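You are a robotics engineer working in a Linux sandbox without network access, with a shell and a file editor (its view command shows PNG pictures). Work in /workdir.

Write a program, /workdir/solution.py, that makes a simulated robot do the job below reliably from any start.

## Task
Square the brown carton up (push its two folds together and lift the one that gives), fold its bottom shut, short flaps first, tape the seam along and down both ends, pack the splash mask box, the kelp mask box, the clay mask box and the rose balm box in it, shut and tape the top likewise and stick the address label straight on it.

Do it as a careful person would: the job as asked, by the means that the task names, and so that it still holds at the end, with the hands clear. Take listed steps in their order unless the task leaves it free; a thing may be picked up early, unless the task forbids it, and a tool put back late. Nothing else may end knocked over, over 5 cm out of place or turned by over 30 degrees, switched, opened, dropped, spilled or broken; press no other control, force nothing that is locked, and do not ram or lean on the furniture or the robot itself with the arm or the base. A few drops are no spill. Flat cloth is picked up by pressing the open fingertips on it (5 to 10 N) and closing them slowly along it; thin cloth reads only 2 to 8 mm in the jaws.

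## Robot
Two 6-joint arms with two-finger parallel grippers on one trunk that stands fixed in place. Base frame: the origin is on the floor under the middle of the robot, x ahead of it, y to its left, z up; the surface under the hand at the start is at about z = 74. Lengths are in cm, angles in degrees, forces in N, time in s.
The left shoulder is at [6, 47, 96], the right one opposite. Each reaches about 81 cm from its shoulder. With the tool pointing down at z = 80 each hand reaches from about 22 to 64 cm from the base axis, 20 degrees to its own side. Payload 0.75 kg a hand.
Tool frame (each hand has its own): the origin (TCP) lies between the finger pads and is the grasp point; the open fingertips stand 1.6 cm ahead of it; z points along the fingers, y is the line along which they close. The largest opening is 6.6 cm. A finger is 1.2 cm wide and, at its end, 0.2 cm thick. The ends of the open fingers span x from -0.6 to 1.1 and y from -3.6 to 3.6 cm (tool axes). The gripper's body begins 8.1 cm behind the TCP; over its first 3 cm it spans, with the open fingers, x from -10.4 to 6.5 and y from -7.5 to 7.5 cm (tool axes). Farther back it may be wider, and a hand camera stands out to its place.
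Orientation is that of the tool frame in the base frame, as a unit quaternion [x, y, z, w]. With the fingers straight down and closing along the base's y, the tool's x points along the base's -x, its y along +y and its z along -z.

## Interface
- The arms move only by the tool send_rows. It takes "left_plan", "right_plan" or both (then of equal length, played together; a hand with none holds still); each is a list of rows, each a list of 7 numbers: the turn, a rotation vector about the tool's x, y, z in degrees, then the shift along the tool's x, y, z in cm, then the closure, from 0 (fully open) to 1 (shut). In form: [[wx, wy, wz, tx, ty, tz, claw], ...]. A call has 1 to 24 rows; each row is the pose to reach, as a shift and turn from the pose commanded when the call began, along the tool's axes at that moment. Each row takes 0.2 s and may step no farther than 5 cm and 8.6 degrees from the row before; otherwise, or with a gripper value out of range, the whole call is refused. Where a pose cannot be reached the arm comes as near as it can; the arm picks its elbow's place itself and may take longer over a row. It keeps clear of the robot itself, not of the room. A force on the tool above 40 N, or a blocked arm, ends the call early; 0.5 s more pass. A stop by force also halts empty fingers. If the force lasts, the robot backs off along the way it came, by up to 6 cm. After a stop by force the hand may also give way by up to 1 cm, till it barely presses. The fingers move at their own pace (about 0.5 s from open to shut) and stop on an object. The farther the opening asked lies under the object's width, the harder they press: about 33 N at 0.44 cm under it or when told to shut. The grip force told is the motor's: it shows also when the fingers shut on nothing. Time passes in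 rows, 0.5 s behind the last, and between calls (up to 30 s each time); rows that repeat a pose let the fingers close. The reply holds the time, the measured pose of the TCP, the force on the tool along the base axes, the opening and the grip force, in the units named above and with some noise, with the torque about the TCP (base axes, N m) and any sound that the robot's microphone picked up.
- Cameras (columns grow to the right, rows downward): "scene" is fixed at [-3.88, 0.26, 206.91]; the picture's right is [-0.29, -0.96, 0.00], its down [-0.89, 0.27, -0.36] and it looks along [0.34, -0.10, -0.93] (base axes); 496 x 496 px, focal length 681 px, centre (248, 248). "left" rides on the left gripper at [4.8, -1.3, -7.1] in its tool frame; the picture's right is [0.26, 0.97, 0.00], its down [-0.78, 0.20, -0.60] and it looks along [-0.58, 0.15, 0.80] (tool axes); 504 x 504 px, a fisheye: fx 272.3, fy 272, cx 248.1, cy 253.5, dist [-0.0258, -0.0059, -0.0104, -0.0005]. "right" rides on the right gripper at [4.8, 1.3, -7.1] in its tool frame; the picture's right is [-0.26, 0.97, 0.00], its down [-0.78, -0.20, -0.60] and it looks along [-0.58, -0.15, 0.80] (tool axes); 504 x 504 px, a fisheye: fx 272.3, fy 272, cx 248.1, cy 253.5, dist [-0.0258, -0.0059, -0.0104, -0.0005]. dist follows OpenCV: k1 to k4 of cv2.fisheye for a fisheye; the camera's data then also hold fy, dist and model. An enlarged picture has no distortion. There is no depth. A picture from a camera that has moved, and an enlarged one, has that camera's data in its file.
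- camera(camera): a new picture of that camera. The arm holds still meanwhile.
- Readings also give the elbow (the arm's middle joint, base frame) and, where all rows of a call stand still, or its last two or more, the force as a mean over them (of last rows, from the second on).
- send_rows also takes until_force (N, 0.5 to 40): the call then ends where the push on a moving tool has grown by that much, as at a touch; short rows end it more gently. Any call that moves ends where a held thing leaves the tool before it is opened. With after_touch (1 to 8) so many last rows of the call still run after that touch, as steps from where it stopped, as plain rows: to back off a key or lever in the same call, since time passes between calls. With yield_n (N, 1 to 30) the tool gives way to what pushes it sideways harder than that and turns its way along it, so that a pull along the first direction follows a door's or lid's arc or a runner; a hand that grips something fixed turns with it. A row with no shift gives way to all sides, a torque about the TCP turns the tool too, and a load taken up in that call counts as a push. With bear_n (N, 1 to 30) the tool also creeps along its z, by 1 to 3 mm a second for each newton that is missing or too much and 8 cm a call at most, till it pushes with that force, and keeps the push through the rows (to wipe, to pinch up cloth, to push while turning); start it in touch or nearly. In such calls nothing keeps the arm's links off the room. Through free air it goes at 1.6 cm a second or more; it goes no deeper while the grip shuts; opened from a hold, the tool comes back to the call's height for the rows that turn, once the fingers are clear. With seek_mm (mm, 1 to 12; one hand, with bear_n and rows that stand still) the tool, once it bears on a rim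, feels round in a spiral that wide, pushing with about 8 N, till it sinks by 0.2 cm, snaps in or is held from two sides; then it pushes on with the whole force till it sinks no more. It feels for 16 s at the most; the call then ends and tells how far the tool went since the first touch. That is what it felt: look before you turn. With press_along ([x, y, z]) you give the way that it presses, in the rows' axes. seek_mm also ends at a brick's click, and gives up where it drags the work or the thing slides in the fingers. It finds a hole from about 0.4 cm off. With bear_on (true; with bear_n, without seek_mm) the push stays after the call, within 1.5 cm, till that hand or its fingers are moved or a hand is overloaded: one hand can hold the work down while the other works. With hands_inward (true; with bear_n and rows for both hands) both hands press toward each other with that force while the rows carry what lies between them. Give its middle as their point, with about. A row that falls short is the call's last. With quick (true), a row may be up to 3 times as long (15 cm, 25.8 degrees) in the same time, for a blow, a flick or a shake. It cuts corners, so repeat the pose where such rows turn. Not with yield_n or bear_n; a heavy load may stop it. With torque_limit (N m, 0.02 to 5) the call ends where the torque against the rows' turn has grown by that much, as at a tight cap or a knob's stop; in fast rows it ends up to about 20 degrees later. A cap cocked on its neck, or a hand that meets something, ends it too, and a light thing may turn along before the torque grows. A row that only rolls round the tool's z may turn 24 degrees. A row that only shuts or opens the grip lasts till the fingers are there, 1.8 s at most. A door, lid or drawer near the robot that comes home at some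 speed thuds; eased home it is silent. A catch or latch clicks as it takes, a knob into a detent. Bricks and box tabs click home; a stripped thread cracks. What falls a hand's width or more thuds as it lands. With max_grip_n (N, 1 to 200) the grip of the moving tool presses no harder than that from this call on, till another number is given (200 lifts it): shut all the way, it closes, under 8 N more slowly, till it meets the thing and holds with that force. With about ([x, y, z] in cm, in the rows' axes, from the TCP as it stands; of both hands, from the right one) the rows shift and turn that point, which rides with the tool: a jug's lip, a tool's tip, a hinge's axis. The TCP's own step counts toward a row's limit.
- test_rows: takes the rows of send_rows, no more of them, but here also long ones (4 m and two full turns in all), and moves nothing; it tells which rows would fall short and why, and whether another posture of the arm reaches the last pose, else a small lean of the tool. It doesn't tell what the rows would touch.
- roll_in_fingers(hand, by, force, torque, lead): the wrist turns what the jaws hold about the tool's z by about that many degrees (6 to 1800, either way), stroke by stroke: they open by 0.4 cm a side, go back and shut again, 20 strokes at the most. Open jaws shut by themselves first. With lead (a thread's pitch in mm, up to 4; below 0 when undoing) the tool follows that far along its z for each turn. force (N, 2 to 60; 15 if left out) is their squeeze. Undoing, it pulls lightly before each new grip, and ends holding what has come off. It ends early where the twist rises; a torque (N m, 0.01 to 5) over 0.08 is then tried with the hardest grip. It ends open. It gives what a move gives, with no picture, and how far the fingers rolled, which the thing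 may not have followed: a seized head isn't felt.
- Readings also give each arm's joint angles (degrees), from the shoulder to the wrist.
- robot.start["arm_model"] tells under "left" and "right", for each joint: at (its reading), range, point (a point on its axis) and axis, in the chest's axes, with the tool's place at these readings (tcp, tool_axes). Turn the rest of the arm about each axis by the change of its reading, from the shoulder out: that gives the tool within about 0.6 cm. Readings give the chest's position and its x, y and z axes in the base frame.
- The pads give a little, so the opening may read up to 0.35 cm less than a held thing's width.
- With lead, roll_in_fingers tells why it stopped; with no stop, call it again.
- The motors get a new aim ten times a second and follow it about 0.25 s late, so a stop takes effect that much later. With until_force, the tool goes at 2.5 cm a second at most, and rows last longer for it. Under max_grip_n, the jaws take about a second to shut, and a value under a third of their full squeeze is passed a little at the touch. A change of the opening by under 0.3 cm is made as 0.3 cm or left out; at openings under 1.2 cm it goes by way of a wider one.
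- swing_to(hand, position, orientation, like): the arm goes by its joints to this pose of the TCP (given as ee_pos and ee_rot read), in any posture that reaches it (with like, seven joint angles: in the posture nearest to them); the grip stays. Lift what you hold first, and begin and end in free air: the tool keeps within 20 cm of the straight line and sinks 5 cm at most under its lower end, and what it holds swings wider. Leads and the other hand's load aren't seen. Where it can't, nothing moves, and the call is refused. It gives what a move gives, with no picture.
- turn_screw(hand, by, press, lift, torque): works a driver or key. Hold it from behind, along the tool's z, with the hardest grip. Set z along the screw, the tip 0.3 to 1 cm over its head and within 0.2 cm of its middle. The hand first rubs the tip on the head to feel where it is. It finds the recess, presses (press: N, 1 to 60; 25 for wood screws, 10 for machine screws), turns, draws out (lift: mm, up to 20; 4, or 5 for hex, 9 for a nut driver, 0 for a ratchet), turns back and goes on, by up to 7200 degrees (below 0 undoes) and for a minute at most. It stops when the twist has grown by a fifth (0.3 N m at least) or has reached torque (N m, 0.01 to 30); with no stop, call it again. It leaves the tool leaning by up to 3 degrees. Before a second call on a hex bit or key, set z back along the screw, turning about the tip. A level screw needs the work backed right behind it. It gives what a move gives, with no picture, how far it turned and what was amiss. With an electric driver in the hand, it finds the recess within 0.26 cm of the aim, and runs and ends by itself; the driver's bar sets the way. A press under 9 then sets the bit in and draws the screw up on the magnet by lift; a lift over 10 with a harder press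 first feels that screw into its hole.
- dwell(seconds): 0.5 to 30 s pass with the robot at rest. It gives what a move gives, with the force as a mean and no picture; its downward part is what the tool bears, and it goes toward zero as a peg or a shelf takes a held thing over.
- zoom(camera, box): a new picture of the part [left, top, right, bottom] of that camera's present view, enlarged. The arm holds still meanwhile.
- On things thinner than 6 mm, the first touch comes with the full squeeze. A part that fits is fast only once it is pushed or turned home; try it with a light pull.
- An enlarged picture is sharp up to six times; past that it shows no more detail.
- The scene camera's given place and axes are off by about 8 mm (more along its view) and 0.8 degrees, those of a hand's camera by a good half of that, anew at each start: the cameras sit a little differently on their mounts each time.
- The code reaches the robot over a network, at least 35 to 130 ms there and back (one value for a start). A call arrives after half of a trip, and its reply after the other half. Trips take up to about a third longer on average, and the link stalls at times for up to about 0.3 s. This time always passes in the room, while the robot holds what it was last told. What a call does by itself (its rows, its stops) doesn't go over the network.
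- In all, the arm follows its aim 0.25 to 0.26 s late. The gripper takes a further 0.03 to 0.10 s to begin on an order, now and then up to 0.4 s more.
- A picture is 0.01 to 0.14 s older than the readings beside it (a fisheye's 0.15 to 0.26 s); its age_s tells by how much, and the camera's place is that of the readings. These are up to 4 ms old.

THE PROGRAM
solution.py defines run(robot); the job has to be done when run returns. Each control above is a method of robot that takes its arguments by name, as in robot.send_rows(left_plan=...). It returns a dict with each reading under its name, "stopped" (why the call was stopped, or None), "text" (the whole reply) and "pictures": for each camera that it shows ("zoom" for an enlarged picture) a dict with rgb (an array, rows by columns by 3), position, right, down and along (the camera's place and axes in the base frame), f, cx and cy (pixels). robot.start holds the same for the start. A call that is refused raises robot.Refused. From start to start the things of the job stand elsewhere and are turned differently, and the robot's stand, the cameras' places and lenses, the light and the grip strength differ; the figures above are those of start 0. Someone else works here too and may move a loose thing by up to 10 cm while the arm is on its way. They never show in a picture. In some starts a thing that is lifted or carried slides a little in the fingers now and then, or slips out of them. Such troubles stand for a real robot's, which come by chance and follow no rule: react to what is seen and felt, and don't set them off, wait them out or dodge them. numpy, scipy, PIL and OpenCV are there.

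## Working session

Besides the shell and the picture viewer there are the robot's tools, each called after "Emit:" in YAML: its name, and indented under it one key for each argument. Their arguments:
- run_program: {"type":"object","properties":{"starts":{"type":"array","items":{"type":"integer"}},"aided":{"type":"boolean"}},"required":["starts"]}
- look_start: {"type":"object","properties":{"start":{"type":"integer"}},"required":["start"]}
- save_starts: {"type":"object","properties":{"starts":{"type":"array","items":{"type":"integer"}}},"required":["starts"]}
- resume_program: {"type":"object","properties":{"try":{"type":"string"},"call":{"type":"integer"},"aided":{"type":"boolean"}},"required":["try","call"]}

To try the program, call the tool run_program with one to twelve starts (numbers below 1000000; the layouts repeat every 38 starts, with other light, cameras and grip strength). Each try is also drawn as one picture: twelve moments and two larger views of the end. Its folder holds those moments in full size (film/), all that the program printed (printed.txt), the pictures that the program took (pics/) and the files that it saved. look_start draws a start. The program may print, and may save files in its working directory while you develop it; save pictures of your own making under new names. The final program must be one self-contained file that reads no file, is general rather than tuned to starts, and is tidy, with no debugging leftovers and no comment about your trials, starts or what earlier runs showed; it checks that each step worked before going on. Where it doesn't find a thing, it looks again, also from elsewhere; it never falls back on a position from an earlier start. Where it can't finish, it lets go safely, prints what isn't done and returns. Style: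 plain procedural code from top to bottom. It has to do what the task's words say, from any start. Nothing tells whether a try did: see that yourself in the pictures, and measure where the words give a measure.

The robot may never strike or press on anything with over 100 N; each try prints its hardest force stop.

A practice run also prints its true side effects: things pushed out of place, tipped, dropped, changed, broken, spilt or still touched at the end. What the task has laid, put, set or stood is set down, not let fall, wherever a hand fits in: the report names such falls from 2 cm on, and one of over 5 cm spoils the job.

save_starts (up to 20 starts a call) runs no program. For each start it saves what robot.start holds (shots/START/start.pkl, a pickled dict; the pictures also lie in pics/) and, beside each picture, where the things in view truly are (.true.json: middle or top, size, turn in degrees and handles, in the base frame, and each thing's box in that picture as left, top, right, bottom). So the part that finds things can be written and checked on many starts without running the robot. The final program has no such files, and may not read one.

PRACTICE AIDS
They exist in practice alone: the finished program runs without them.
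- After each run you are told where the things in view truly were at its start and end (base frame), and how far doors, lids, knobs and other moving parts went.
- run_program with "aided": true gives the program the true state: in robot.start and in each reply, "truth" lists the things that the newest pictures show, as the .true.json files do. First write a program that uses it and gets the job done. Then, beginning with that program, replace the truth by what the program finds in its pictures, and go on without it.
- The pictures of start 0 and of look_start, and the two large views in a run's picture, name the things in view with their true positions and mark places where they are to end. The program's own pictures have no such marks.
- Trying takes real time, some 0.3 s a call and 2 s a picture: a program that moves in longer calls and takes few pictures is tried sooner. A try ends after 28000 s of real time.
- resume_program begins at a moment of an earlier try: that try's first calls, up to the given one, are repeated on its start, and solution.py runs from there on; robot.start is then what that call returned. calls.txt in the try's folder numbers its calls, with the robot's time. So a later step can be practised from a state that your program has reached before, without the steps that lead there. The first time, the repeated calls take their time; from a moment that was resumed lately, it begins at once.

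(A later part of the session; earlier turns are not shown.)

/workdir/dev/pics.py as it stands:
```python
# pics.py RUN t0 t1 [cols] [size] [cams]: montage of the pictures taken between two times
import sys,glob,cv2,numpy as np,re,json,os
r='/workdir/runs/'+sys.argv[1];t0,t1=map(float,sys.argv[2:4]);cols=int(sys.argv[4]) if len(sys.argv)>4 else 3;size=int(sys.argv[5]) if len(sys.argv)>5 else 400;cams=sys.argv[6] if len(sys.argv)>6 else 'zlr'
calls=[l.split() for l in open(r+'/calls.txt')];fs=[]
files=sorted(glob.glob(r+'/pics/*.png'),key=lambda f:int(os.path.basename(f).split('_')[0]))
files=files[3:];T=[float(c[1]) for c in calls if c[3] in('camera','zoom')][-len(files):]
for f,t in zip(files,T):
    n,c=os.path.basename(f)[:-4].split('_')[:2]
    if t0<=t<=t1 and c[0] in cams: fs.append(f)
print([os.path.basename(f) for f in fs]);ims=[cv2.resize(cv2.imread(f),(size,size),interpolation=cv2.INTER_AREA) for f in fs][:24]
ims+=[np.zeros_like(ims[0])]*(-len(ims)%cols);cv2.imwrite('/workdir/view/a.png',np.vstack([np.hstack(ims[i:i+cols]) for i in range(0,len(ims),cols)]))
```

```bash
cd /workdir; cat src/d_things.py
```

```text
# ---------------------------------------------------------------- the things of the job

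def placed(parts, place, axes):
    return [(shape, place + axes @ own, axes @ own_axes) for shape, own, own_axes in parts]


def rigid(*shapes):
    return [(shape, np.zeros(3), np.eye(3)) for shape in shapes]


def cuboid(length, breadth, height):
    return block((-length / 2, length / 2), (-breadth / 2, breadth / 2), (-height / 2, height / 2))


CARD, LENGTH, BREADTH, FLAP = 0.37, 22.0, 14.9, 7.55
HINGE = (5.55, 5.2)  # from the carton's middle to the creases of its long and its short flaps
WALLS = [cuboid(size + CARD, CARD, 2 * hinge) for size, hinge in zip((LENGTH, BREADTH), HINGE)]
FLAPS = [block((0.3 - size / 2, size / 2 - 0.3), (-CARD / 2, CARD / 2), (0, FLAP)) for size in (LENGTH, BREADTH)]
OPEN, SHUT = (0,) * 4, (90,) * 4


def carton_parts(corner, upper, lower):
    """Walls, upper flaps and lower flaps round the carton's middle, with x along it and z through it;
    each four begin at -y and go round by +x."""
    half, side = LENGTH / 2 * X, BREADTH / 2 * heading(corner)
    rim = [-half - side, half - side, half + side, side - half]
    walls, flaps = [], {1: [], -1: []}
    for k in range(4):
        axes = about_z(yaw_of(rim[(k + 1) % 4] - rim[k]))
        middle = (rim[k] + rim[(k + 1) % 4] - CARD * axes[:, 1]) / 2
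        walls.append((WALLS[k % 2], middle, axes))
        for end, angle in ((1, upper[k]), (-1, lower[k])):
            along = end * Z * cos(angle) + axes[:, 1] * sin(angle)
            flaps[end].append((FLAPS[k % 2], middle + end * HINGE[k % 2] * Z, tool(along, axes[:, 0])))
    return walls + flaps[1] + flaps[-1]


def lying(corner):
    """The carton on its side, with the middle of the wall that it lies on for its origin."""
    return placed(carton_parts(corner, OPEN, OPEN), BREADTH / 2 * vec(cos(corner), 0, sin(corner)) + CARD * Z,
                  np.column_stack([X, Z, -Y]))


def box_shape(size):
    return rigid(cuboid(*size)), size[2] / 2, np.arange(0, 180, 6.0 if size[0] > 10 else 9.0)


BOXES = {'splash mask box': (15, 4.7, 4.7), 'kelp mask box': (10.5, 5.5, 3.6),
         'clay mask box': (5.6, 5.6, 4.6), 'rose balm box': (7.8, 4.8, 3.2)}
LABEL = cuboid(7.6, 11.4, 0.03)
LABEL_ON_FEEDER = vec(0, -2.6, 7.5)
ROLLER, ROLLER_RADIUS = vec(11.0, -5.87, 0), 1.25
GUN = rigid(drum(0, 0, 5.45, (-2.4, 2.4), 18), drum(0, 0, 3.9, (-2.45, 2.45), 14),
            drum(*ROLLER[:2], ROLLER_RADIUS, (-2.4, 2.4), 12),
            solid(corners((-18.65, -6), (-3.8, -1.6), (-1.2, 1.2)) + corners((-18.65, -6), (-3.3, -2.1), (-1.75, 1.75))))
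# each thing's parts, how high its origin lies over the table, and the turns to try in looking for it
SHAPES = {'carton': (lying(2), 0, np.arange(-150, -29, 3.0)),
          'feeder': (rigid(block((-6, 6), (-5.6, 5.6), (0, 7.45))) + [(LABEL, LABEL_ON_FEEDER, np.eye(3))],
                     0, np.arange(-150, -29, 6.0)),
          'gun': (GUN, 2.9, np.arange(-60, 61, 4.0)),
          **{name: box_shape(size) for name, size in BOXES.items()}}
STANCES = {'on its side': 0, 'on its flaps': HINGE[0] + FLAP, 'upright': HINGE[0] + CARD / 2}


def carton_shape(stance, corner, upper):
    if stance == 'on its side':
        return lying(corner)
    return carton_parts(corner, upper, OPEN if stance == 'on its flaps' else SHUT)


def size_of(name):
    """A box's length, breadth and height as it lies."""
    return np.ptp(S.shape[name][0][0][0].corners, axis=0)


def standing(x, stance):
    """The carton's pose in that stance, given its x, y and yaw."""
    return vec(x[0], x[1], S.table + STANCES[stance]), about_z(x[2])


def on_table(name, x):
    """A thing's pose, given its x, y and yaw."""
    return vec(x[0], x[1], S.table + S.shape[name][1]), about_z(x[2])


def model_of(name):
    return lambda x: placed(S.shape[name][0], *on_table(name, x))


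def note(name, x):
    S.spot[name] = vec(*x[:3])
    S.parts[name] = model_of(name)(x)


def note_carton(x, stance, corner, upper):
    S.stance, S.corner, S.upper = stance, corner, list(upper)
    S.shape['carton'] = carton_shape(stance, corner, upper), STANCES[stance], x[2] + np.arange(-45, 46, 3.0)
    note('carton', x)


def others(*names):
    return [part for name, parts in S.parts.items() if name not in names for part in parts]


# ---------------------------------------------------------------- keeping clear

def cloud(parts):
    return np.vstack([place + shape.points @ axes.T for shape, place, axes in parts])


def gaps(points, parts):
    """How far each point is from the nearest of the parts, at the least."""
    gap = np.full(points.shape[:-1], np.inf)
    for shape, place, axes in parts:
        gap = np.minimum(gap, ((points - place) @ (axes @ shape.planes[:, :3].T) + shape.planes[:, 3]).max(-1))
    return gap


def gap_between(a, b):
    """How far two lists of parts are apart; more than 6 cm counts as 6."""
    one, other = (np.array([[*(place + axes @ shape.middle), shape.radius] for shape, place, axes in parts])
                  .reshape(-1, 4) for parts in (a, b))
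    near = np.linalg.norm(one[:, None, :3] - other[:, :3], axis=2) < one[:, 3:] + other[:, 3] + 6
    a, b = list(compress(a, near.any(1))), list(compress(b, near.any(0)))
    return min(6, gaps(cloud(a), b).min(), gaps(cloud(b), a).min()) if a else 6


def off_platform(points):
    return np.maximum(points[:, 0] - 17.7, points[:, 2] - 83.6).min()


def clearance(parts, around):
    """How far the parts keep from those around them, the table and the robot's platform."""
    points = cloud(parts)
    return min(gap_between(parts, around), points[:, 2].min() - S.table, off_platform(points))


def limb(hand, pose):
    """The hand at this pose, with its forearm and with what it holds."""
    return hand_parts(pose, width(hand)) + placed(S.load[hand], *pose) + links(hand, inverse(hand, pose))[1:]


def raised(q, by):
    return q + by * vec(0, -1, 0.3, 0, 0, 0)


def travel(hand, pose):
    """Takes a hand to a pose by the joints, as high as it must to keep clear of everything."""
    other = OTHER[hand]
    around = others() + limb(other, S.aim[other]) + links(other, joints(other))
    start, goal = inverse(hand, S.aim[hand]), inverse(hand, pose)
    room = [clearance(limb(hand, forward(hand, q)), around) for q in (start, goal)]
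    needed = min(2.8, *room) - 0.3
    ways = [[]] + [way for by in (10, 22, 35) for way in (
        [raised(start, by)], [raised(goal, by)], [raised(start, by), raised(goal, by)])]
    ways.append([raised(start, 30), AWAY, raised(goal, 30)])
    above = [inverse(hand, shifted(end, 8 * Z)) for end in (S.aim[hand], pose)]
    ways += [above[:1] + way + above[1:] for way in ways]
    for least, way in product((needed, min(needed, 0.8), min(needed, 0.2)) if room[1] > -0.5 else (), ways):
        if all(clearance(limb(hand, p), around) > least for p in joint_path(hand, way + [goal])):
            swing({hand: way + [goal]})
            return
    raise Failed(f'the {hand} hand has no free way')


def park(*hands):
    for hand in hands:
        travel(hand, forward(hand, AWAY))


# ---------------------------------------------------------------- finding things

ZONES = [vec(48, y, TABLE) for y in (20, -20, -58)]
FOUND = 0.42  # the support that a thing has where it truly is, at the least


def watching(hand, target, back, height, side=0):
    """A pose from which the hand's camera sees the target, from about its shoulder's side."""
    toward = heading(yaw_of(shoulder(hand) - target) + side)
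    return looking(hand, target + back * toward + height * Z, target, toward)


def look_round(middle, radius, sides):
    """Pictures of a part of the table from the scene camera and from the nearer hand."""
    park(*HANDS)
    views, hand = [overview(middle, radius + 6)], 'left' if middle[1] > 0 else 'right'
    for side in sides:
        poses = [watching(hand, middle, back, 42, side) for back in range(12, 40, 3)]
        travel(hand, next((pose for pose in poses if leeway(hand, [pose]) > 1), poses[-1]))
        dwell(0.5)
        views.append(picture(hand))
    park(hand)
    return middle, radius, views


def find(name, zones, shapes=()):
    """Searches zones of the table, each a middle, a radius and pictures, for a thing; it may also lie
    as in one of the other shapes."""
    model, around, results = model_of(name), others(name), [(0, None, S.shape[name])]
    views = [view for zone in zones for view in zone[2]]
    for shape, (middle, radius, pictures) in product([S.shape[name], *shapes], zones):
        S.shape[name] = shape
        for guess in search(model, middle, radius, shape[2], pictures[:2]):
            x, support = fit(model, guess, (0.5, 0.5, 4), views, around, (1, 0.2))
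            if np.mean(gaps(cloud(model(x)), around) < 0.3) < 0.1 and support > FOUND:
                results.append((support, x, shape))
    support, x, S.shape[name] = max(results, key=lambda result: result[0])
    log('find', name, x, '%.2f' % support) #dev
    if support:
        note(name, x)
    return support > 0


def seek(name, shapes=()):
    """Looks for a thing near where it was, then all over the table from other sides."""
    if name in S.spot and find(name, [look_round(vec(*S.spot[name][:2], S.table), 16, (-50, 50))], shapes):
        return
    if not find(name, [look_round(middle, 24, (0, 80, -80)) for middle in ZONES], shapes):
        raise Failed(f'the {name} is not to be seen')


def confirm(name, views):
    """Measures a thing anew. False if it had gone from its place and had to be sought."""
    x, support = fit(model_of(name), S.spot[name], (0.7, 0.7, 4), views, others(name))
    if support > FOUND:
        note(name, x)
    else:
        seek(name)
    return support > FOUND


def glance(target, radius, *hands):
    dwell(0.5)
    return [overview(target, radius)] + [picture(hand) for hand in hands]


def review(names):
    """Makes sure that these things are still where they were."""
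    park(*HANDS)
    for name in names:
        confirm(name, [overview(on_table(name, S.spot[name])[0], 20)])


def other_things():
    """Hulls round the landmarks that belong to none of the job's things."""
    points = S.landmarks[(np.abs(S.landmarks - vec(60, 0, S.table + 16)) < vec(40, 90, 15.5)).all(1)]
    points = points[gaps(points, others()) > 2]
    group = connected_components(np.linalg.norm(points - points[:, None], axis=2) < 7, False)[1]
    rim = np.array(corners((-1.5, 1.5), (-1.5, 1.5), (1.5,)))
    tops = [(points[group == k][:, None] + rim).reshape(-1, 3) for k in np.flatnonzero(np.bincount(group) > 3)]
    hulls = [np.vstack([top, top * vec(1, 1, 0) + S.table * Z]) for top in tops]
    return rigid(*(solid(hull[ConvexHull(hull).vertices]) for hull in hulls))


def survey():
    """Finds the job's things, the table's height and near edge, and what else stands about."""
    views = calibrate()
    zones = [look_round(middle, 24, (-50, 50)) for middle in ZONES]
    for name in SHAPES:
        if not find(name, zones[1:] if name == 'gun' else zones[:2]):
            seek(name)
    fresh = [view for zone in zones for view in zone[2]]
    S.table += np.median([fit(lambda x: placed(model_of(name)(x), x[3] * Z, np.eye(3)), (*S.spot[name], 0),
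                              (0.1, 0.1, 0.5, 0.3), views + fresh, others(name))[0][3] for name in SHAPES])
    for name in SHAPES:
        confirm(name, fresh)
    note_carton(S.spot['carton'], 'on its side', 2, OPEN)
    rim = block((0, 0.01), (-65, 10), (-0.01, 0))
    S.near = max((fit(lambda x: [(rim, vec(x[0], 0, S.table), about_z(x[1]))], (x, 0), (0.6, 1),
                      views + fresh, others(), (1, 0.2)) for x in np.arange(20, 37, 1.5)),
                 key=lambda result: result[1])[0][0]
    points = cloud(others())
    S.span = points[:, 1].min(), points[:, 1].max() + 4
    S.parts['others'] = other_things()
```

```bash
cd /workdir; for r in runs/*/; do n=$(grep -c -E "left the tool|LOST|slid|slip" $r/log.txt 2>/dev/null); [ "${n:-0}" -gt 0 ] && grep -H -E "left the tool|LOST|slipp" $r/log.txt | cut -c6-210; done | tail -30; cat src/j_pack.py
```

```text
100_start36//log.txt:  ! 298.3 {'stopped': 'stopped in row 3 (right hand): the held thing left the tool; the commanded pose is now the measured one'}
100_start36//log.txt:LOST t298.3 r tip[45.56  1.8  82.78] lag[0. 0. 0.] r[0. 0. 0.] push[0. 0. 0.] F[ 1.4  0.8 -1.3] w0.0 q[  52.   54.   46.   -3.   66. -169.] stopped in row 3 (right hand):
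100_start36//log.txt:  ! 1547.9 {'stopped': 'stopped in row 3 (left hand): the held thing left the tool; the commanded pose is now the measured one'}
100_start36//log.txt:LOST t1547.9 l tip[30.61 22.   82.07] lag[0. 0. 0.] r[0. 0. 0.] push[0. 0. 0.] F[ 0.   0.8 -1.4] w0.0 q[ 45.  13. 119.   1.  48. 134.] stopped in row 3 (left hand): 
100_start36//log.txt:  ! 1912.5 {'stopped': 'stopped in row 1 (right hand): the held thing left the tool; the commanded pose is now the measured one'}
101_start13//log.txt:  ! 221.9 {'stopped': 'stopped in row 20 (left hand): the held thing left the tool; the commanded pose is now the measured one'}
101_start13//log.txt:LOST t223.5 l tip[42.65 27.91 86.68] lag[ 0.05 -0.03  0.01] r[-0.   0.2 -0. ] push[0. 0. 0.] F[-1.5  0.4  1.1] w0.0 q[ 27.  17. 103.   1.  57. -42.] 


# ---------------------------------------------------------------- packing

FLOOR = 2 * CARD
THICK = [block((-size / 2, size / 2), (-5, CARD / 2), heights)
         for size, heights in [(LENGTH, (-5.55, 5.55)), (BREADTH, (-5.2, 5.2))] * 2
         + [(LENGTH, (0, FLAP)), (BREADTH, (0, FLAP))] * 2]  # the walls and upper flaps, thickened outward
# each box's place across the carton, the box under it and its roll on the way in
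PLACES = {'splash mask box': (4.7, None, 20), 'kelp mask box': (-3.4, None, -16),
          'clay mask box': (3.95, 'splash mask box', 0), 'rose balm box': (-2.85, 'kelp mask box', 0)}


def slots(name):
    """Places for a box: along and across the carton, the height it stands at, its turn and its roll.
    Two go side by side on the floor, the others across them in the middle, where the short flaps
    don't sweep."""
    n, under, roll = PLACES[name]
    if under:
        return [(0, S.row * n, FLOOR + size_of(under)[2], 90, 0)]
    return [(u, S.row * n, FLOOR, 0, S.row * roll) for u in (0, 1.5, -1.5)]


def packing_way(frame, name, hand, slot, hold):
    """The hand's poses from over the carton down to the slot; a rolled box lands on its inner edge."""
    u, n, level, yaw, roll = slot
    edge = size_of(name) / 2 * vec(0, np.sign(roll), 1)
    box = vec(u, n, level + 0.1 + abs(roll) / 50 - STANCES['upright'] + edge[2]) - edge + turn(roll * X) @ edge
    last = attach(frame, attach((box, turn(roll * X) @ about_z(yaw)), hold))
    tip = last[0] + last[1] @ TIP + 4.5 * frame[1] @ turn(roll * X) @ Z
    return [leaning(hand, tip + up * Z, last[1], 1) for up in (15.5 - level, 8 - level / 2, 0)] + [last]


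def packing_room(carton, name, way, hold):
    """How far the hand, opened a little, and the box keep from the carton and the boxes in it."""
    shell = [(shape, *part[1:]) for shape, part in zip(THICK, carton)]
    boxes = [part for other in S.packed for part in S.parts[other]]
    return min(min(gap_between(hand_parts(pose, size_of(name)[1] + 0.5), shell + boxes) + 0.5,
                   gap_between(placed(S.shape[name][0], *attach(pose, invert(hold))), shell + boxes * (k < 3)))
               for k, pose in enumerate(way))


def packings(frame, carton, name, spare):
    """The ways to get a box in, each a hand, its hold and a slot; the best first."""
    results = []
    for hand, hold in box_grips(name, (0, 8, 16, 24)):
        ways = [(slot, packing_way(frame, name, hand, slot, hold)) for slot in slots(name)]
        rooms = [(min(0.3, packing_room(carton, name, way, hold)) - 0.01 * k, slot)
                 for k, (slot, way) in enumerate(ways) if slack(hand, way[-1]) > spare and leeway(hand, way) > 0.5]
        if rooms and max(rooms)[0] > -0.5:
            results.append((max(rooms)[0] - 0.001 * len(results), hand, hold, max(rooms)[1]))
    return [result[1:] for result in sorted(results, key=lambda result: -result[0])]


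def packing_choice(name, x, around):
    """The best way to pack a box that stands at x: its spot, turned by half a turn or not, and a packing."""
    return next(((spot, *option) for option in S.packings[name] for spot in (x, x + 180 * Z)
                 if picking_pose(name, spot, *option[:2], around)), None)


def packable(name, x):
    """Whether the box could be packed from x, once the carton stands open and the earlier boxes are in."""
    earlier = list(BOXES)[:list(BOXES).index(name)]
    return bool(packing_choice(name, x, others('carton', name, *earlier) + S.open_carton))


def put_in(name, hand, slot):
    """Sets the held box into its slot."""
    frame = carton_frame()
    way = packing_way(frame, name, hand, slot, S.hold[hand])
    if not carry(name, hand, way[0]):
        return
    go({hand: way[1:3]}, step=2)
    move({hand: way[3]}, step=0.8, hold=2)
    status(hand, 'in') #dev
    if lag(hand)[2] < -2:
        move({hand: way[2::-1]}, step=1.5)
        raise Failed(f'the {name} does not go in')
    let_go(hand, 1 - (size_of(name)[1] + 0.55) / 6.6)
    move({hand: way[2::-1]}, step=1.5)
    S.shape[name] = S.shape[name][0], slot[2] + size_of(name)[2] / 2, None
    note(name, vec(*(frame[0] + frame[1] @ vec(*slot[:2], 0))[:2], S.spot['carton'][2] + slot[3]))
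    S.packed.append(name)
    x, support = fit(model_of(name), S.spot[name], (1, 1, 5), see_carton(flaps=(0, 2)), others(name))
    log('packed', name, vec(*slot), 'expected', S.spot[name], 'seen', x, '%.2f' % support, truth().get(name, {}).get('centre')) #dev
    if support > 0.3:
        note(name, x)


def pack(name):
    """Packs a box; one that stands badly for that is first moved to a better spot."""
    for _ in range(8):
        if name in S.packed:
            return
        S.open_carton = S.parts['carton']
        S.packings[name] = packings(carton_frame(), S.open_carton, name, 0.6)
        best = packing_choice(name, S.spot[name], others(name))
        log('pack', name, len(S.packings[name]), best and (best[1], vec(*best[3]))) #dev
        if best:
            note(name, best[0])
            if pick(name, *best[1:3]):
                put_in(name, best[1], best[3])
        elif not (shift_box(name, S.open_carton, packable) or hand_over(name) or drag_box(name)):
            break
    if name not in S.packed:
        raise Failed(f'the {name} could not be packed')


def pack_boxes():
    """Opens the carton wide where both hands reach into it and packs the boxes."""
    if max(S.upper[0], S.upper[2]) > -15:
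        slide_carton(S.packing - SPIN)
    spread_flaps(S.packing)
    for name in BOXES:
        pack(name)
    for name in BOXES:
        S.parts[name] = []
```

```bash
cd /workdir; cat src/c_fit.py; sed -n '/^def overview/,/^def calibrate/p' src/b_vision.py | head -60; grep -n "^def \|^[A-Z_]* = " src/b_vision.py
```

```text
# ---------------------------------------------------------------- fitting shapes to pictures

def outline(parts):
    pieces = [shape.pieces @ axes.T for shape, _, axes in parts]
    for own, (_, place, _) in zip(pieces, parts):
        own[:, 0] += place
    return np.concatenate(pieces)


def facing(view, pieces, parts):
    """Which pieces of edges the parts themselves leave open to the camera."""
    middle, _, a, b = pieces.swapaxes(0, 1)
    back = view.origin - middle
    one, other = (a * back).sum(1) > 0, (b * back).sum(1) > 0
    return np.where((a * b).sum(1) < 0.8, one | other, one ^ other) \
        & (first_hit(parts, view.origin, -unit(back)) > np.linalg.norm(back, axis=1) - 0.3)


def edges_near(view, pieces, shifts):
    """The picture's edges beside each piece: how far off (pixels) and how clear they are, how far
    each of the shifts moves the piece across itself, and how exact a match can be."""
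    line = project(view, pieces[:, :1] + pieces[:, 1:2] * np.linspace(-0.8, 0.8, 7)[:, None])
    across = unit(line[:, -1] - line[:, 0] + 1e-9)[:, ::-1] * vec(1, -1)
    effect = ((project(view, pieces[:, 0] + 0.01 * shifts) - line[:, 3]) * across).sum(-1).T / 0.01
    exact = np.hypot(0.7, 0.08 * view.focal[0] / np.linalg.norm(pieces[:, 0] - view.origin, axis=1))
    span = 2.5 * np.linalg.norm(effect, axis=1) + 3 * exact
    offsets = np.arange(-2 - int(min(span.max(), 70)), 3 + int(min(span.max(), 70)))
    pixels = line[:, None] + across[:, None, None] * offsets[:, None, None]
    tone = sample(view.tone, pixels.reshape(len(line), -1, 2)).reshape(len(line), -1, 7, 3)
    steps = np.sort(tone[:, 2:] - tone[:, :-2], axis=2)[:, :, 2:5].mean(2)
    slope = np.linalg.norm(steps, axis=-1)
    before, at, after = slope[:, :-2], slope[:, 1:-1], slope[:, 2:]
    peak = (at > before) & (at >= after) & (at > 0.025) & (np.abs(offsets[2:-2]) < span[:, None])
    where = offsets[2:-2] + (after - before) / np.maximum(4 * at - 2 * before - 2 * after, 1e-6) * peak
    clear = peak * at / (at + 0.06)
    best = np.argsort(-clear, axis=1)[:, :5]
    return np.take_along_axis(where, best, 1), np.take_along_axis(clear, best, 1), effect, exact


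def sightings(model, x, spread, views, around):
    parts = model(x)
    pieces = outline(parts)
    shifts = np.array([outline(model(x + 0.01 * d))[:, 0] - pieces[:, 0] for d in np.diag(spread)]) / 0.01
    found = []
    for view in views:
        ends = project(view, pieces[:, :1] + pieces[:, 1:2] * vec(-1, 0, 1)[:, None])
        keep = np.flatnonzero(in_sight(view, pieces[:, 0], ends[:, 1])
                              & (np.linalg.norm(ends[:, 2] - ends[:, 0], axis=1) > 5))
        keep = keep[facing(view, pieces[keep], parts + list(around))]
        if len(keep):
            found.append(edges_near(view, pieces[keep], shifts[:, keep]))
    return [np.concatenate(column) for column in zip(*found)]


def fit(model, x, spread, views, around=(), scales=(1, 0.35, 0.1)):
    """Moves a model's parameters, by about their spread at most, till its edges lie on those of the
    pictures. Returns them and how well the pictures bear them out, from 0 to 1."""
    x, spread, chance = np.array(x, float), np.array(spread, float), np.random.default_rng(0)
    gone, support = np.zeros(len(x)), 0.0
    for scale in scales:
        seen = sightings(model, x, spread * scale, views, around)
        if not seen:
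            return x, 0.0
        where, clear, effect, exact = seen
        blur = np.hypot(exact, 0.25 * np.linalg.norm(effect, axis=1))

        def matches(step, tolerance):
            return clear * np.exp(-0.5 * (((step @ effect.T)[..., None] - where) / tolerance[:, None]) ** 2)

        trials = np.vstack([np.zeros(len(x)), chance.normal(size=(300, len(x)))])
        step = trials[np.argmax(matches(trials, blur).max(2).sum(1) - 0.5 * ((gone + trials * scale) ** 2).sum(1))]
        for share in (1, 1, 0.6, 0.3, 0.1, 0):
            tolerance = exact + share * (blur - exact)
            match = matches(step, tolerance)
            aim = where[np.arange(len(where)), match.argmax(1)]
            weighed = effect.T * match.max(1) / tolerance ** 2
            step = np.linalg.solve(weighed @ effect + scale ** 2 * np.eye(len(x)), weighed @ aim - scale * gone)
        x, gone = x + step * scale * spread, gone + step * scale
        support = matches(step, 1.3 * exact).max(1).sum() / (len(where) + 4)
    return x, float(support)


def edge_maps(view, grain):
    """How clear a straight edge lies near each pixel, for twelve directions; grain is in pixels."""
    shrink = max(1.0, grain / 3)
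    tone = cv2.resize(view.tone, None, fx=1 / shrink, fy=1 / shrink, interpolation=cv2.INTER_AREA)
    dx, dy = cv2.Sobel(tone, -1, 1, 0) / 4, cv2.Sobel(tone, -1, 0, 1) / 4
    maps = []
    for angle in np.arange(12) * 15:
        stroke = np.zeros((9, 9), np.float32)
        for t in np.linspace(-4, 4, 17):
            stroke[round(4 + t * sin(angle)), round(4 + t * cos(angle))] += 1 / 17
        across, along = (np.linalg.norm(cv2.filter2D(dx * a + dy * b, -1, stroke), axis=-1)
                         for a, b in ((sin(angle), -cos(angle)), (cos(angle), sin(angle))))
        slope = np.maximum(across - along, 0).astype(np.float32)
        clear = cv2.GaussianBlur(slope / (slope + 0.06), (0, 0), 1.0)
        maps.append(clear - 0.4 * cv2.GaussianBlur(clear, (0, 0), 5))
    return np.array(maps), shrink


def search(model, middle, radius, yaws, views, count=6):
    """The likeliest places and turns, within the radius, of a model with the parameters x, y and yaw."""
    ticks = np.arange(-radius, radius + 0.1, 0.6)
    grid = np.array([[(x, y, 0)] for x in ticks for y in ticks if np.hypot(x, y) <= radius])
    total, number = np.zeros((2, len(yaws), len(grid)))
    for view in views:
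        maps, shrink = edge_maps(view, 0.7 * view.focal[0] / norm(vec(*middle[:2], TABLE) - view.origin))
        for k, yaw in enumerate(yaws):
            parts = model(vec(*middle[:2], yaw))
            pieces = outline(parts)
            pieces = pieces[facing(view, pieces, parts)]
            pieces = pieces[::1 + len(pieces) // 50]
            points = grid + pieces[:, 0]
            pixels = project(view, points)
            way = project(view, points + pieces[:, 1]) - pixels
            direction = np.round(np.degrees(np.arctan2(way[..., 1], way[..., 0])) / 15).astype(int) % 12
            seen = in_sight(view, points, pixels)
            cell = np.clip(pixels / shrink, 0, vec(*maps.shape[:0:-1]) - 1).astype(int)
            total[k] += (maps[direction, cell[..., 1], cell[..., 0]] * seen).sum(1)
            number[k] += seen.sum(1)
    score, found = total / (number + 0.3 * number.max() + 1), []
    for _ in range(count):
        k, i = np.unravel_index(score.argmax(), score.shape)
        found.append(vec(*(middle[:2] + grid[i, 0, :2]), yaws[k]))
        score[np.ix_(np.abs(wrap(yaws - yaws[k], 180)) < 25, np.linalg.norm(grid[:, 0] - grid[i], axis=1) < 2)] = -1
    return found
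def overview(middle, radius):
    """An enlarged picture of that part of the room from the scene camera."""
    size = S.scene.rgb.shape[0]
    half = min(radius * S.scene.focal[0] / norm(middle - S.scene.origin), size / 2 - 1)
    spot = np.clip(project(S.scene, middle), half, size - half)
    return picture('scene', [*(spot - half), *(spot + half)])


def bulge(view, angle):
    return 1 + sum(k * angle ** (2 * i + 2) for i, k in enumerate(view.dist))


def project(view, points):
    q = (points - view.origin) @ view.axes
    if view.dist is None:
        return view.centre + view.focal * q[..., :2] / np.maximum(q[..., 2:], 1e-3)
    radius = np.linalg.norm(q[..., :2], axis=-1, keepdims=True) + 1e-9
    angle = np.minimum(np.arctan2(radius, q[..., 2:]), 1.35)
    return view.centre + view.focal * q[..., :2] / radius * angle * bulge(view, angle)


def rays_of(view, pixels):
    q = (pixels - view.centre) / view.focal
    if view.dist is None:
        return unit(np.column_stack([q, np.ones(len(q))])) @ view.axes.T
    angle = radius = np.linalg.norm(q, axis=-1, keepdims=True) + 1e-9
    for _ in range(8):
        angle = np.minimum(radius / bulge(view, angle), 1.35)
    return np.hstack([q / radius * np.sin(angle), np.cos(angle)]) @ view.axes.T


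def sample(image, pixels):
    pixels = (pixels - 0.5).astype(np.float32)
    return cv2.remap(image, pixels[..., 0], pixels[..., 1], cv2.INTER_LINEAR, borderMode=cv2.BORDER_REPLICATE)


def in_sight(view, points, pixels):
    inside = ((pixels > 3) & (pixels < vec(*view.rgb.shape[1::-1]) - 3)).all(-1)
    cell = np.clip(pixels // 4, 0, vec(*view.depth.shape[::-1]) - 1).astype(int)
    return inside & (view.depth[cell[..., 1], cell[..., 0]] > np.linalg.norm(points - view.origin, axis=-1))


def looking(hand, eye, target, up=Z):
    """The tool's pose that puts the hand's camera at `eye`, facing `target`."""
    s = SIDE[hand]
    axes = tool(target - eye, -up) @ tool(vec(-0.58, 0.15 * s, 0.8), vec(-0.78, 0.2 * s, -0.6)).T
    return eye - axes @ vec(4.8, -1.3 * s, -7.1), axes


# ---------------------------------------------------------------- calibration

AWAY = vec(-20, -20, 105, 0, 85, 0)
SURVEY = [(47, -24, 138, -47, 45, -13), (76, 40, 51, -28, 94, 30), (70, 26, 56, -11, 69, 107),
          (62, 52, 34, -53, 93, -35), (68, 39, 51, -62, 72, -134), (30, 10, 80, 0, 75, -40),
          (4, 32, 68, 49, 110, -24), (7, 35, 50, 54, 106, 28), (6, 16, 91, 73, 72, 56),
          (-3, -15, 144, 79, 65, -26), (13, -31, 144, 56, 53, -12), (8, -12, 100, 0, 100, 8)]


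def features(view):
    mask = cv2.resize((view.depth > 900).astype(np.uint8), view.rgb.shape[1::-1])
4:def solid(points):
22:def corners(xs, ys, zs):
26:def block(xs, ys, zs):
30:def drum(x, y, radius, zs, sides=20):
35:def first_hit(parts, origin, rays):
47:FINGER = {s: solid(corners((-0.8, 1.3), (-0.2 * s, 0.5 * s), (1.8,))
50:PALM = [block((-3.5, 3.5), (-7.5, 7.5), (-11, -7.6)), block((-10.4, -3), (-2.6, 2.6), (-13.5, -8)),
52:LINK = block((-4.5, 4.5), (-4.5, 4.5), (-3, 33))
55:def hand_parts(pose, opening):
61:def links(hand, q):
66:def arm_parts(camera, reply):
78:def place_camera(view, zero, mount):
88:def prepare(view):
102:def picture(camera, box=None):
115:def overview(middle, radius):
123:def bulge(view, angle):
127:def project(view, points):
136:def rays_of(view, pixels):
146:def sample(image, pixels):
151:def in_sight(view, points, pixels):
157:def looking(hand, eye, target, up=Z):
166:AWAY = vec(-20, -20, 105, 0, 85, 0)
167:SURVEY = [(47, -24, 138, -47, 45, -13), (76, 40, 51, -28, 94, 30), (70, 26, 56, -11, 69, 107),
173:def features(view):
182:def link_features(views, found, tolerance, ratio):
215:def totals(index, values, shape):
221:def split_errors(x):
225:def adjust(views, owner, mark, own_rays, x, tolerances):
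267:def solve_errors(views):
280:def calibrate():
```

```bash
cd /workdir; grep -n -B6 -A12 "1912.5" runs/100_start36/log.txt | cut -c1-190; grep -n -A5 "1547.9 {" runs/100_start36/log.txt | cut -c1-170;  grep -n -A5 "298.3 {" runs/100_start36/log.txt | cut -c1-170; grep -n -B3 -A6 "221.9 {" runs/101_start13/log.txt | cut -c1-170
```

```text
222-3 span -0.1 [-0.69 -0.52  0.22] [-0.29  0.03 -0.16]
223- 1862.0 C[33.7, -16.3, 79.7]y146t90 ftf=53 ktf=53 kw=90 ltf=87 lw=90 rtf=87 rw=90
224-see 1879.8 [ 37.83  -9.99 -33.53] corner 90.4 [52. 91. 53. 87.] 0.64
225-   true 1879.8 C[33.6, -16.4, 79.7]y146t90 ftf=53 ktf=53 kw=90 ltf=87 lw=90 rtf=87 rw=90
226-confirm 1895.1 gun True [ 53.53 -61.86  11.86] d [ 0.    0.   -0.28] 0.68
227-gripped t1902.9 r tip[ 46.48 -65.89  74.84] lag[ 0.19 -0.17 -0.09] r[0.2 0.1 0.2] push[0. 0. 0.] F[ 1.7 -1.3  0.7] w2.17 q[-36.  31. 117.  64.  25.  75.] 
228:  ! 1912.5 {'stopped': 'stopped in row 1 (right hand): the held thing left the tool; the commanded pose is now the measured one'}
229-holding t1928.0 l tip[32.42 -6.47 85.61] lag[-0.01  0.07  0.17] r[-0.2 -0.3  0.1] push[  0.   0. -16.] F[ 4.  -5.8 11.6] w6.57 q[ 70.  37.  76. -27.  44.  52.] 
230- 1928.0 C[33.5, -16.4, 79.7]y146t90 fbf=90 ftf=90 ktf=90 kw=90 ltf=90 lw=90 rtf=90 rw=90
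231-  gun fit [ 2.83 -7.67  2.92 -0.78 -0.03  0.07] 0.18
232-TROUBLE the tape gun does not sit in the hand as it should 1929.2
233-find gun None 0.00
234-find gun None 0.00
235-TROUBLE freeing the gun is not to be seen 2021.8
236-see 2041.2 [ 37.65  -9.76 -33.91] corner 90.4 [53. 88. 53. 87.] 0.65
237-   true 2041.2 C[33.3, -16.2, 79.7]y146t90 ftf=53 ktf=53 kw=90 ltf=88 lw=90 rtf=88 rw=90
238-find gun None 0.00
239-find gun None 0.00
240-TROUBLE the gun is not to be seen 2136.1
189:  ! 1547.9 {'stopped': 'stopped in row 3 (left hand): the held thing left the tool; the commanded pose is now the measured one'}
190-LOST t1547.9 l tip[30.61 22.   82.07] lag[0. 0. 0.] r[0. 0. 0.] push[0. 0. 0.] F[ 0.   0.8 -1.4] w0.0 q[ 45.  13. 119.   1.  48. 134.] stopped in row 3 (left hand): 
191-find rose balm box [31.45 22.07 87.09] 0.65
192-pack rose balm box 24 ('left', array([ 0.  , -2.85,  4.34, 90.  ,  0.  ]))
193-confirm 1575.0 rose b True [31.45 22.13 87.11] d [-0.    0.06  0.01] 0.66
194-in t1593.3 l tip[35.4  -4.26 79.68] lag[-0.08 -0.   -0.44] r[-0.3 -0.4 -0.2] push[0. 0. 0.] F[ 0.8 -0.7  0.1] w4.63 q[ 60.  61.  38.  -0.  81. 126.] 
32:  ! 298.3 {'stopped': 'stopped in row 3 (right hand): the held thing left the tool; the commanded pose is now the measured one'}
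33-LOST t298.3 r tip[45.56  1.8  82.78] lag[0. 0. 0.] r[0. 0. 0.] push[0. 0. 0.] F[ 1.4  0.8 -1.3] w0.0 q[  52.   54.   46.   -3.   66. -169.] stopped in row 3 (right han
34-find clay mask box [45.42  1.74 40.31] 0.70
35-shift clay mask box right [45.42  1.74 40.31] [ 30.68 -59.22  60.  ] lasting
36-confirm 335.8 clay m True [45.36  1.83 40.29] d [-0.05  0.08 -0.03] 0.65
37-confirm 357.7 clay m True [ 30.41 -59.02  59.51] d [-0.26  0.2  -0.49] 0.63
20-squaring spot [ 41.47  -7.33 -68.71] [ 45.62   0.   -68.71]
21-shift splash mask box left [46.67 12.43  4.79] [ 35.62  36.76 180.  ] lasting
22-confirm 210.1 splash True [46.63 12.23  4.65] d [-0.04 -0.2  -0.14] 0.59
23:  ! 221.9 {'stopped': 'stopped in row 20 (left hand): the held thing left the tool; the commanded pose is now the measured one'}
24-LOST t223.5 l tip[42.65 27.91 86.68] lag[ 0.05 -0.03  0.01] r[-0.   0.2 -0. ] push[0. 0. 0.] F[-1.5  0.4  1.1] w0.0 q[ 27.  17. 103.   1.  57. -42.] 
25-find splash mask box None 0.00
26-find splash mask box None 0.00
27-TROUBLE the splash mask box is not to be seen 304.0
28-see 337.1 [ 41.22  -7.45 -68.78] corner 2.2 [0. 0. 0. 0.] 0.52
29-   true 337.1 C[40.9, -7.4, 74.2]y-69t0 kw=178 lw=2
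```

```bash
cd /workdir; cat src/k_label.py; sed -n '40,112p' src/b_vision.py
```

```text
# ---------------------------------------------------------------- the label

PINCH = 4.3  # from the label's middle to the fingertips that hold it


def label_pose(frame, back, height, pitch, skew):
    """The left fingertips, one over the other, behind the label's middle and pitched down."""
    return by_tip(frame[0] + frame[1] @ vec(-PINCH - back, 0, height),
                  frame[1] @ about_y(pitch) @ about_z(skew) @ jaws(X, Z))


def label_on_feeder():
    return attach(on_table('feeder', S.spot['feeder']), (LABEL_ON_FEEDER, about_z(90)))


def label_on_carton():
    """The label's place: lengthwise in the middle of the top, between the seam and the far long edge."""
    return attach(carton_frame(), (vec(0, 3.3, TOP), np.eye(3)))


def peeling_way(skew):
    """The left hand's poses to the label's free end, and from there upward till it is off the feeder."""
    return [label_pose(label_on_feeder(), *step, skew) for step in
            ((5, 9, 20), (4, 0.5, 15), (0, 0.1, 15), (-0.3, 1.5, 22), (-1.3, 4, 28), (-2.8, 7.5, 30), (-2.8, 17, 28))]


def laying_way(skew):
    """The left hand's poses that set the label's far end down first and then the rest, and that leave it."""
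    return [label_pose(label_on_carton(), back, height, 32, skew) for back, height in
            ((-3, 13), (-3, 7.5), (-1.5, 5), (-0.5, 2.8), (-0.1, 1.4), (0, 1.1), (3.5, 1.1), (7, 8))]


def label_room(skew):
    peeling = peeling_way(skew)
    return min(2, leeway('left', peeling + laying_way(skew)), *(
        clearance(hand_parts(pose, 2.7), others('feeder')) for pose in peeling[:3]))


def see_label(frame, views):
    """How far the label is turned from that pose, or None if it isn't there."""
    x, support = max((fit(lambda x: [(LABEL, frame[0] + frame[1] @ vec(*x[:2], 0), frame[1] @ about_z(x[2] + 90))],
                          (along, 0, 0), (0.8, 0.8, 4), views) for along in (0, -2, 2)), key=lambda result: result[1])
    log('label', x, '%.2f' % support) #dev
    return x[2] if support > FOUND else None


def pressing_pose(along, height=0.0):
    place, axes = label_on_carton()
    return leaning('right', place + axes @ vec(along, 0, 0.2 + height), axes @ tool(0.15 * Y - Z, -X))


def press_label(along):
    go({'right': [pressing_pose(along, 5), pressing_pose(along, 1.2)]})
    move({'right': pressing_pose(along)}, step=0.5, hold=2, pushes={'right': -8 * Z})


def rub_label(along):
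    move({'right': pressing_pose(along)}, step=0.8, hold=2)
    ease('right')
    shift('right', 5 * Z)


def stick_label():
    """Peels the label off the feeder, lays it on the carton and rubs it down."""
    skew = max((0, -10, -20, -30, 10), key=label_room)
    log('skew', skew, '%.1f' % label_room(skew)) #dev
    park('right')
    grip('left', 0.6)
    travel('left', peeling_way(skew)[0])
    confirm('feeder', glance(label_on_feeder()[0], 16, 'left'))
    way = peeling_way(skew)
    go({'left': way[1]}, step=2)
    go({'left': way[2]}, step=1)
    grip('left', 1)
    move({'left': way[3:]}, step=0.8, angle=5)
    way = laying_way(skew)
    go({'left': way[0]}, step=2.5)
    move({'left': way[1:5]}, step=0.7)
    grip('right', 0.55)
    travel('right', pressing_pose(3, 8))
    press_label(3)
    send({'left': [way[5]] * 2}, {'left': 0.78})
    move({'left': way[6]}, step=0.5)
    move({'left': way[7]}, step=1.5)
    park('left')
    rub_label(-5.4)
    press_label(0)
    rub_label(5.4)
    views = see_carton()
    turned = see_label(label_on_carton(), views)
    if turned is None or abs(turned) > 10:
        raise Failed('the label is not straight on the carton')
        slope = rays @ (axes @ shape.planes[:, :3].T) + 1e-12
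        t = -height / slope
        enter, leave = np.where(slope < 0, t, -np.inf).max(1), np.where(slope > 0, t, np.inf).min(1)
        hit = np.where((enter < leave) & (enter > 0), np.minimum(hit, enter), hit)
    return hit


FINGER = {s: solid(corners((-0.8, 1.3), (-0.2 * s, 0.5 * s), (1.8,))
                   + corners((-2.9, 2.9), (-0.2 * s, 3.6 * s), (-4,))
                   + corners((-3.2, 3.2), (-0.2 * s, 4.4 * s), (-8,))) for s in (1, -1)}
PALM = [block((-3.5, 3.5), (-7.5, 7.5), (-11, -7.6)), block((-10.4, -3), (-2.6, 2.6), (-13.5, -8)),
        block((-3.5, 3.5), (-3.5, 3.5), (-23, -11)), block((3.5, 6.5), (-3, 3), (-9.5, -7))]
LINK = block((-4.5, 4.5), (-4.5, 4.5), (-3, 33))


def hand_parts(pose, opening):
    place, axes = pose
    return [(FINGER[s], place + axes[:, 1] * s * opening / 2, axes) for s in (1, -1)] \
        + [(shape, place, axes) for shape in PALM]


def links(hand, q):
    _, joint_axes, points = chain(hand, q)
    return [(LINK, a, jaws(b - a, joint_axes[1])) for a, b in (points[1:3], points[2:4])]


def arm_parts(camera, reply):
    """The arms as that camera sees them."""
    parts = []
    for hand in HANDS:
        q = read_joints(hand, reply) + S.zero[hand]
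        parts += hand_parts(forward(hand, q), reply[hand + '_width'])[:-1 if hand == camera else None]
        parts += links(hand, q)
    return parts


# ---------------------------------------------------------------- cameras

def place_camera(view, zero, mount):
    """The camera's true place and axes, given the errors of the joints and of its mount."""
    if view.camera == 'scene':
        return view.told[0] + mount[:3], turn(mount[3:]) @ view.told[1]
    place, axes = read_pose(view.camera, view.reply)
    true_place, true_axes = true_pose(view.camera, view.reply, zero)
    return (true_place + true_axes @ (axes.T @ (view.told[0] - place) + mount[:3]),
            true_axes @ turn(mount[3:]) @ axes.T @ view.told[1])


def prepare(view):
    """Works out where the picture was taken from and where the arms hide the room."""
    view.origin, view.axes = place_camera(view, S.zero.get(view.camera), S.mount[view.camera])
    height, breadth = view.rgb.shape[:2]
    grid = np.stack(np.meshgrid(np.arange(2, breadth, 4), np.arange(2, height, 4)), -1)
    depth = first_hit(arm_parts(view.camera, view.reply), view.origin, rays_of(view, grid.reshape(-1, 2)))
    depth = np.minimum(depth, 1000).reshape(grid.shape[:2]).astype(np.float32)
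    if view.dist is not None:
        depth[np.linalg.norm(grid - view.centre, axis=-1) > 272] = 0
    view.depth = cv2.erode(depth, np.ones((3, 3), np.uint8))
    view.tone = cv2.GaussianBlur(np.log(view.rgb.astype(np.float32) + 30), (0, 0), 0.7)
    return view


def picture(camera, box=None):
    if box is None:
        data = S.robot.camera(camera=camera)['pictures'][camera]
    else:
        data = S.robot.zoom(camera=camera, box=[int(round(v)) for v in box])['pictures']['zoom']
    axes = Rotation.from_matrix(np.column_stack([data['right'], data['down'], data['along']])).as_matrix()
    return prepare(SimpleNamespace(
        camera=camera, rgb=np.array(data['rgb']), told=(vec(*data['position']), axes),
        reply={key: value for key, value in S.reply.items() if key.startswith(HANDS)},
        focal=vec(data['f'], data.get('fy') or data['f']), centre=vec(data['cx'], data['cy']),
        dist=data['dist'] if data.get('model') == 'fisheye' else None))
```

```bash
cd /workdir; ls runs/100_start36 runs/100_start36/film | head -40; python3 dev/pics.py 100_start36 1945 1990 4 380 zr; tail -3 runs/100_start36/calls.txt | cut -c1-200
```

```text
runs/100_start36:
calls.txt
film
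film.png
log.txt
pics
printed.txt
s0.pkl
s1.pkl
s2.pkl
s3.pkl
s4.pkl
s5.pkl
s6.pkl
s7.pkl
solution.py

runs/100_start36/film:
00_0s.png
01_291s.png
02_683s.png
03_1046s.png
04_1182s.png
05_1298s.png
06_1474s.png
07_1610s.png
08_1744s.png
09_1858s.png
10_2035s.png
11_2272s.png
['1299_zoom.png', '1302_right.png', '1305_right.png', '1309_zoom.png', '1322_zoom.png', '1325_right.png']
1440 2269.5 s send_rows
1441 2270.5 s send_rows
1442 2271.5 s send_rows
```

View /workdir/view/a.png

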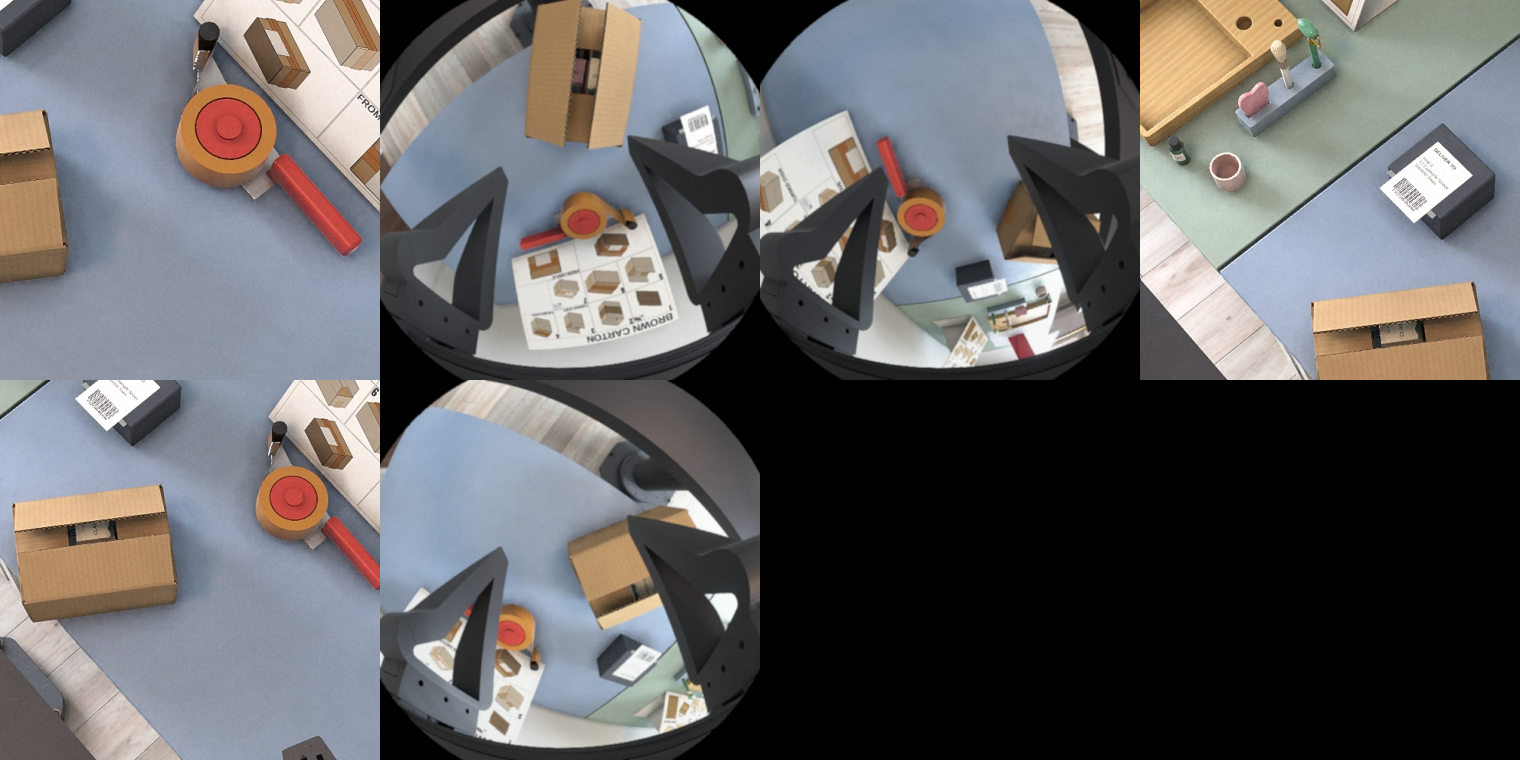

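```bash
cd /workdir; ls runs/106_start0/film | tail -3; python3 dev/pics.py 106_start0 1675 1760 5 300 zlr
```

```text
09_1610s.png
10_1670s.png
11_1761s.png
['1135_zoom.png', '1136_left.png', '1175_zoom.png', '1176_left.png', '1177_right.png']
```

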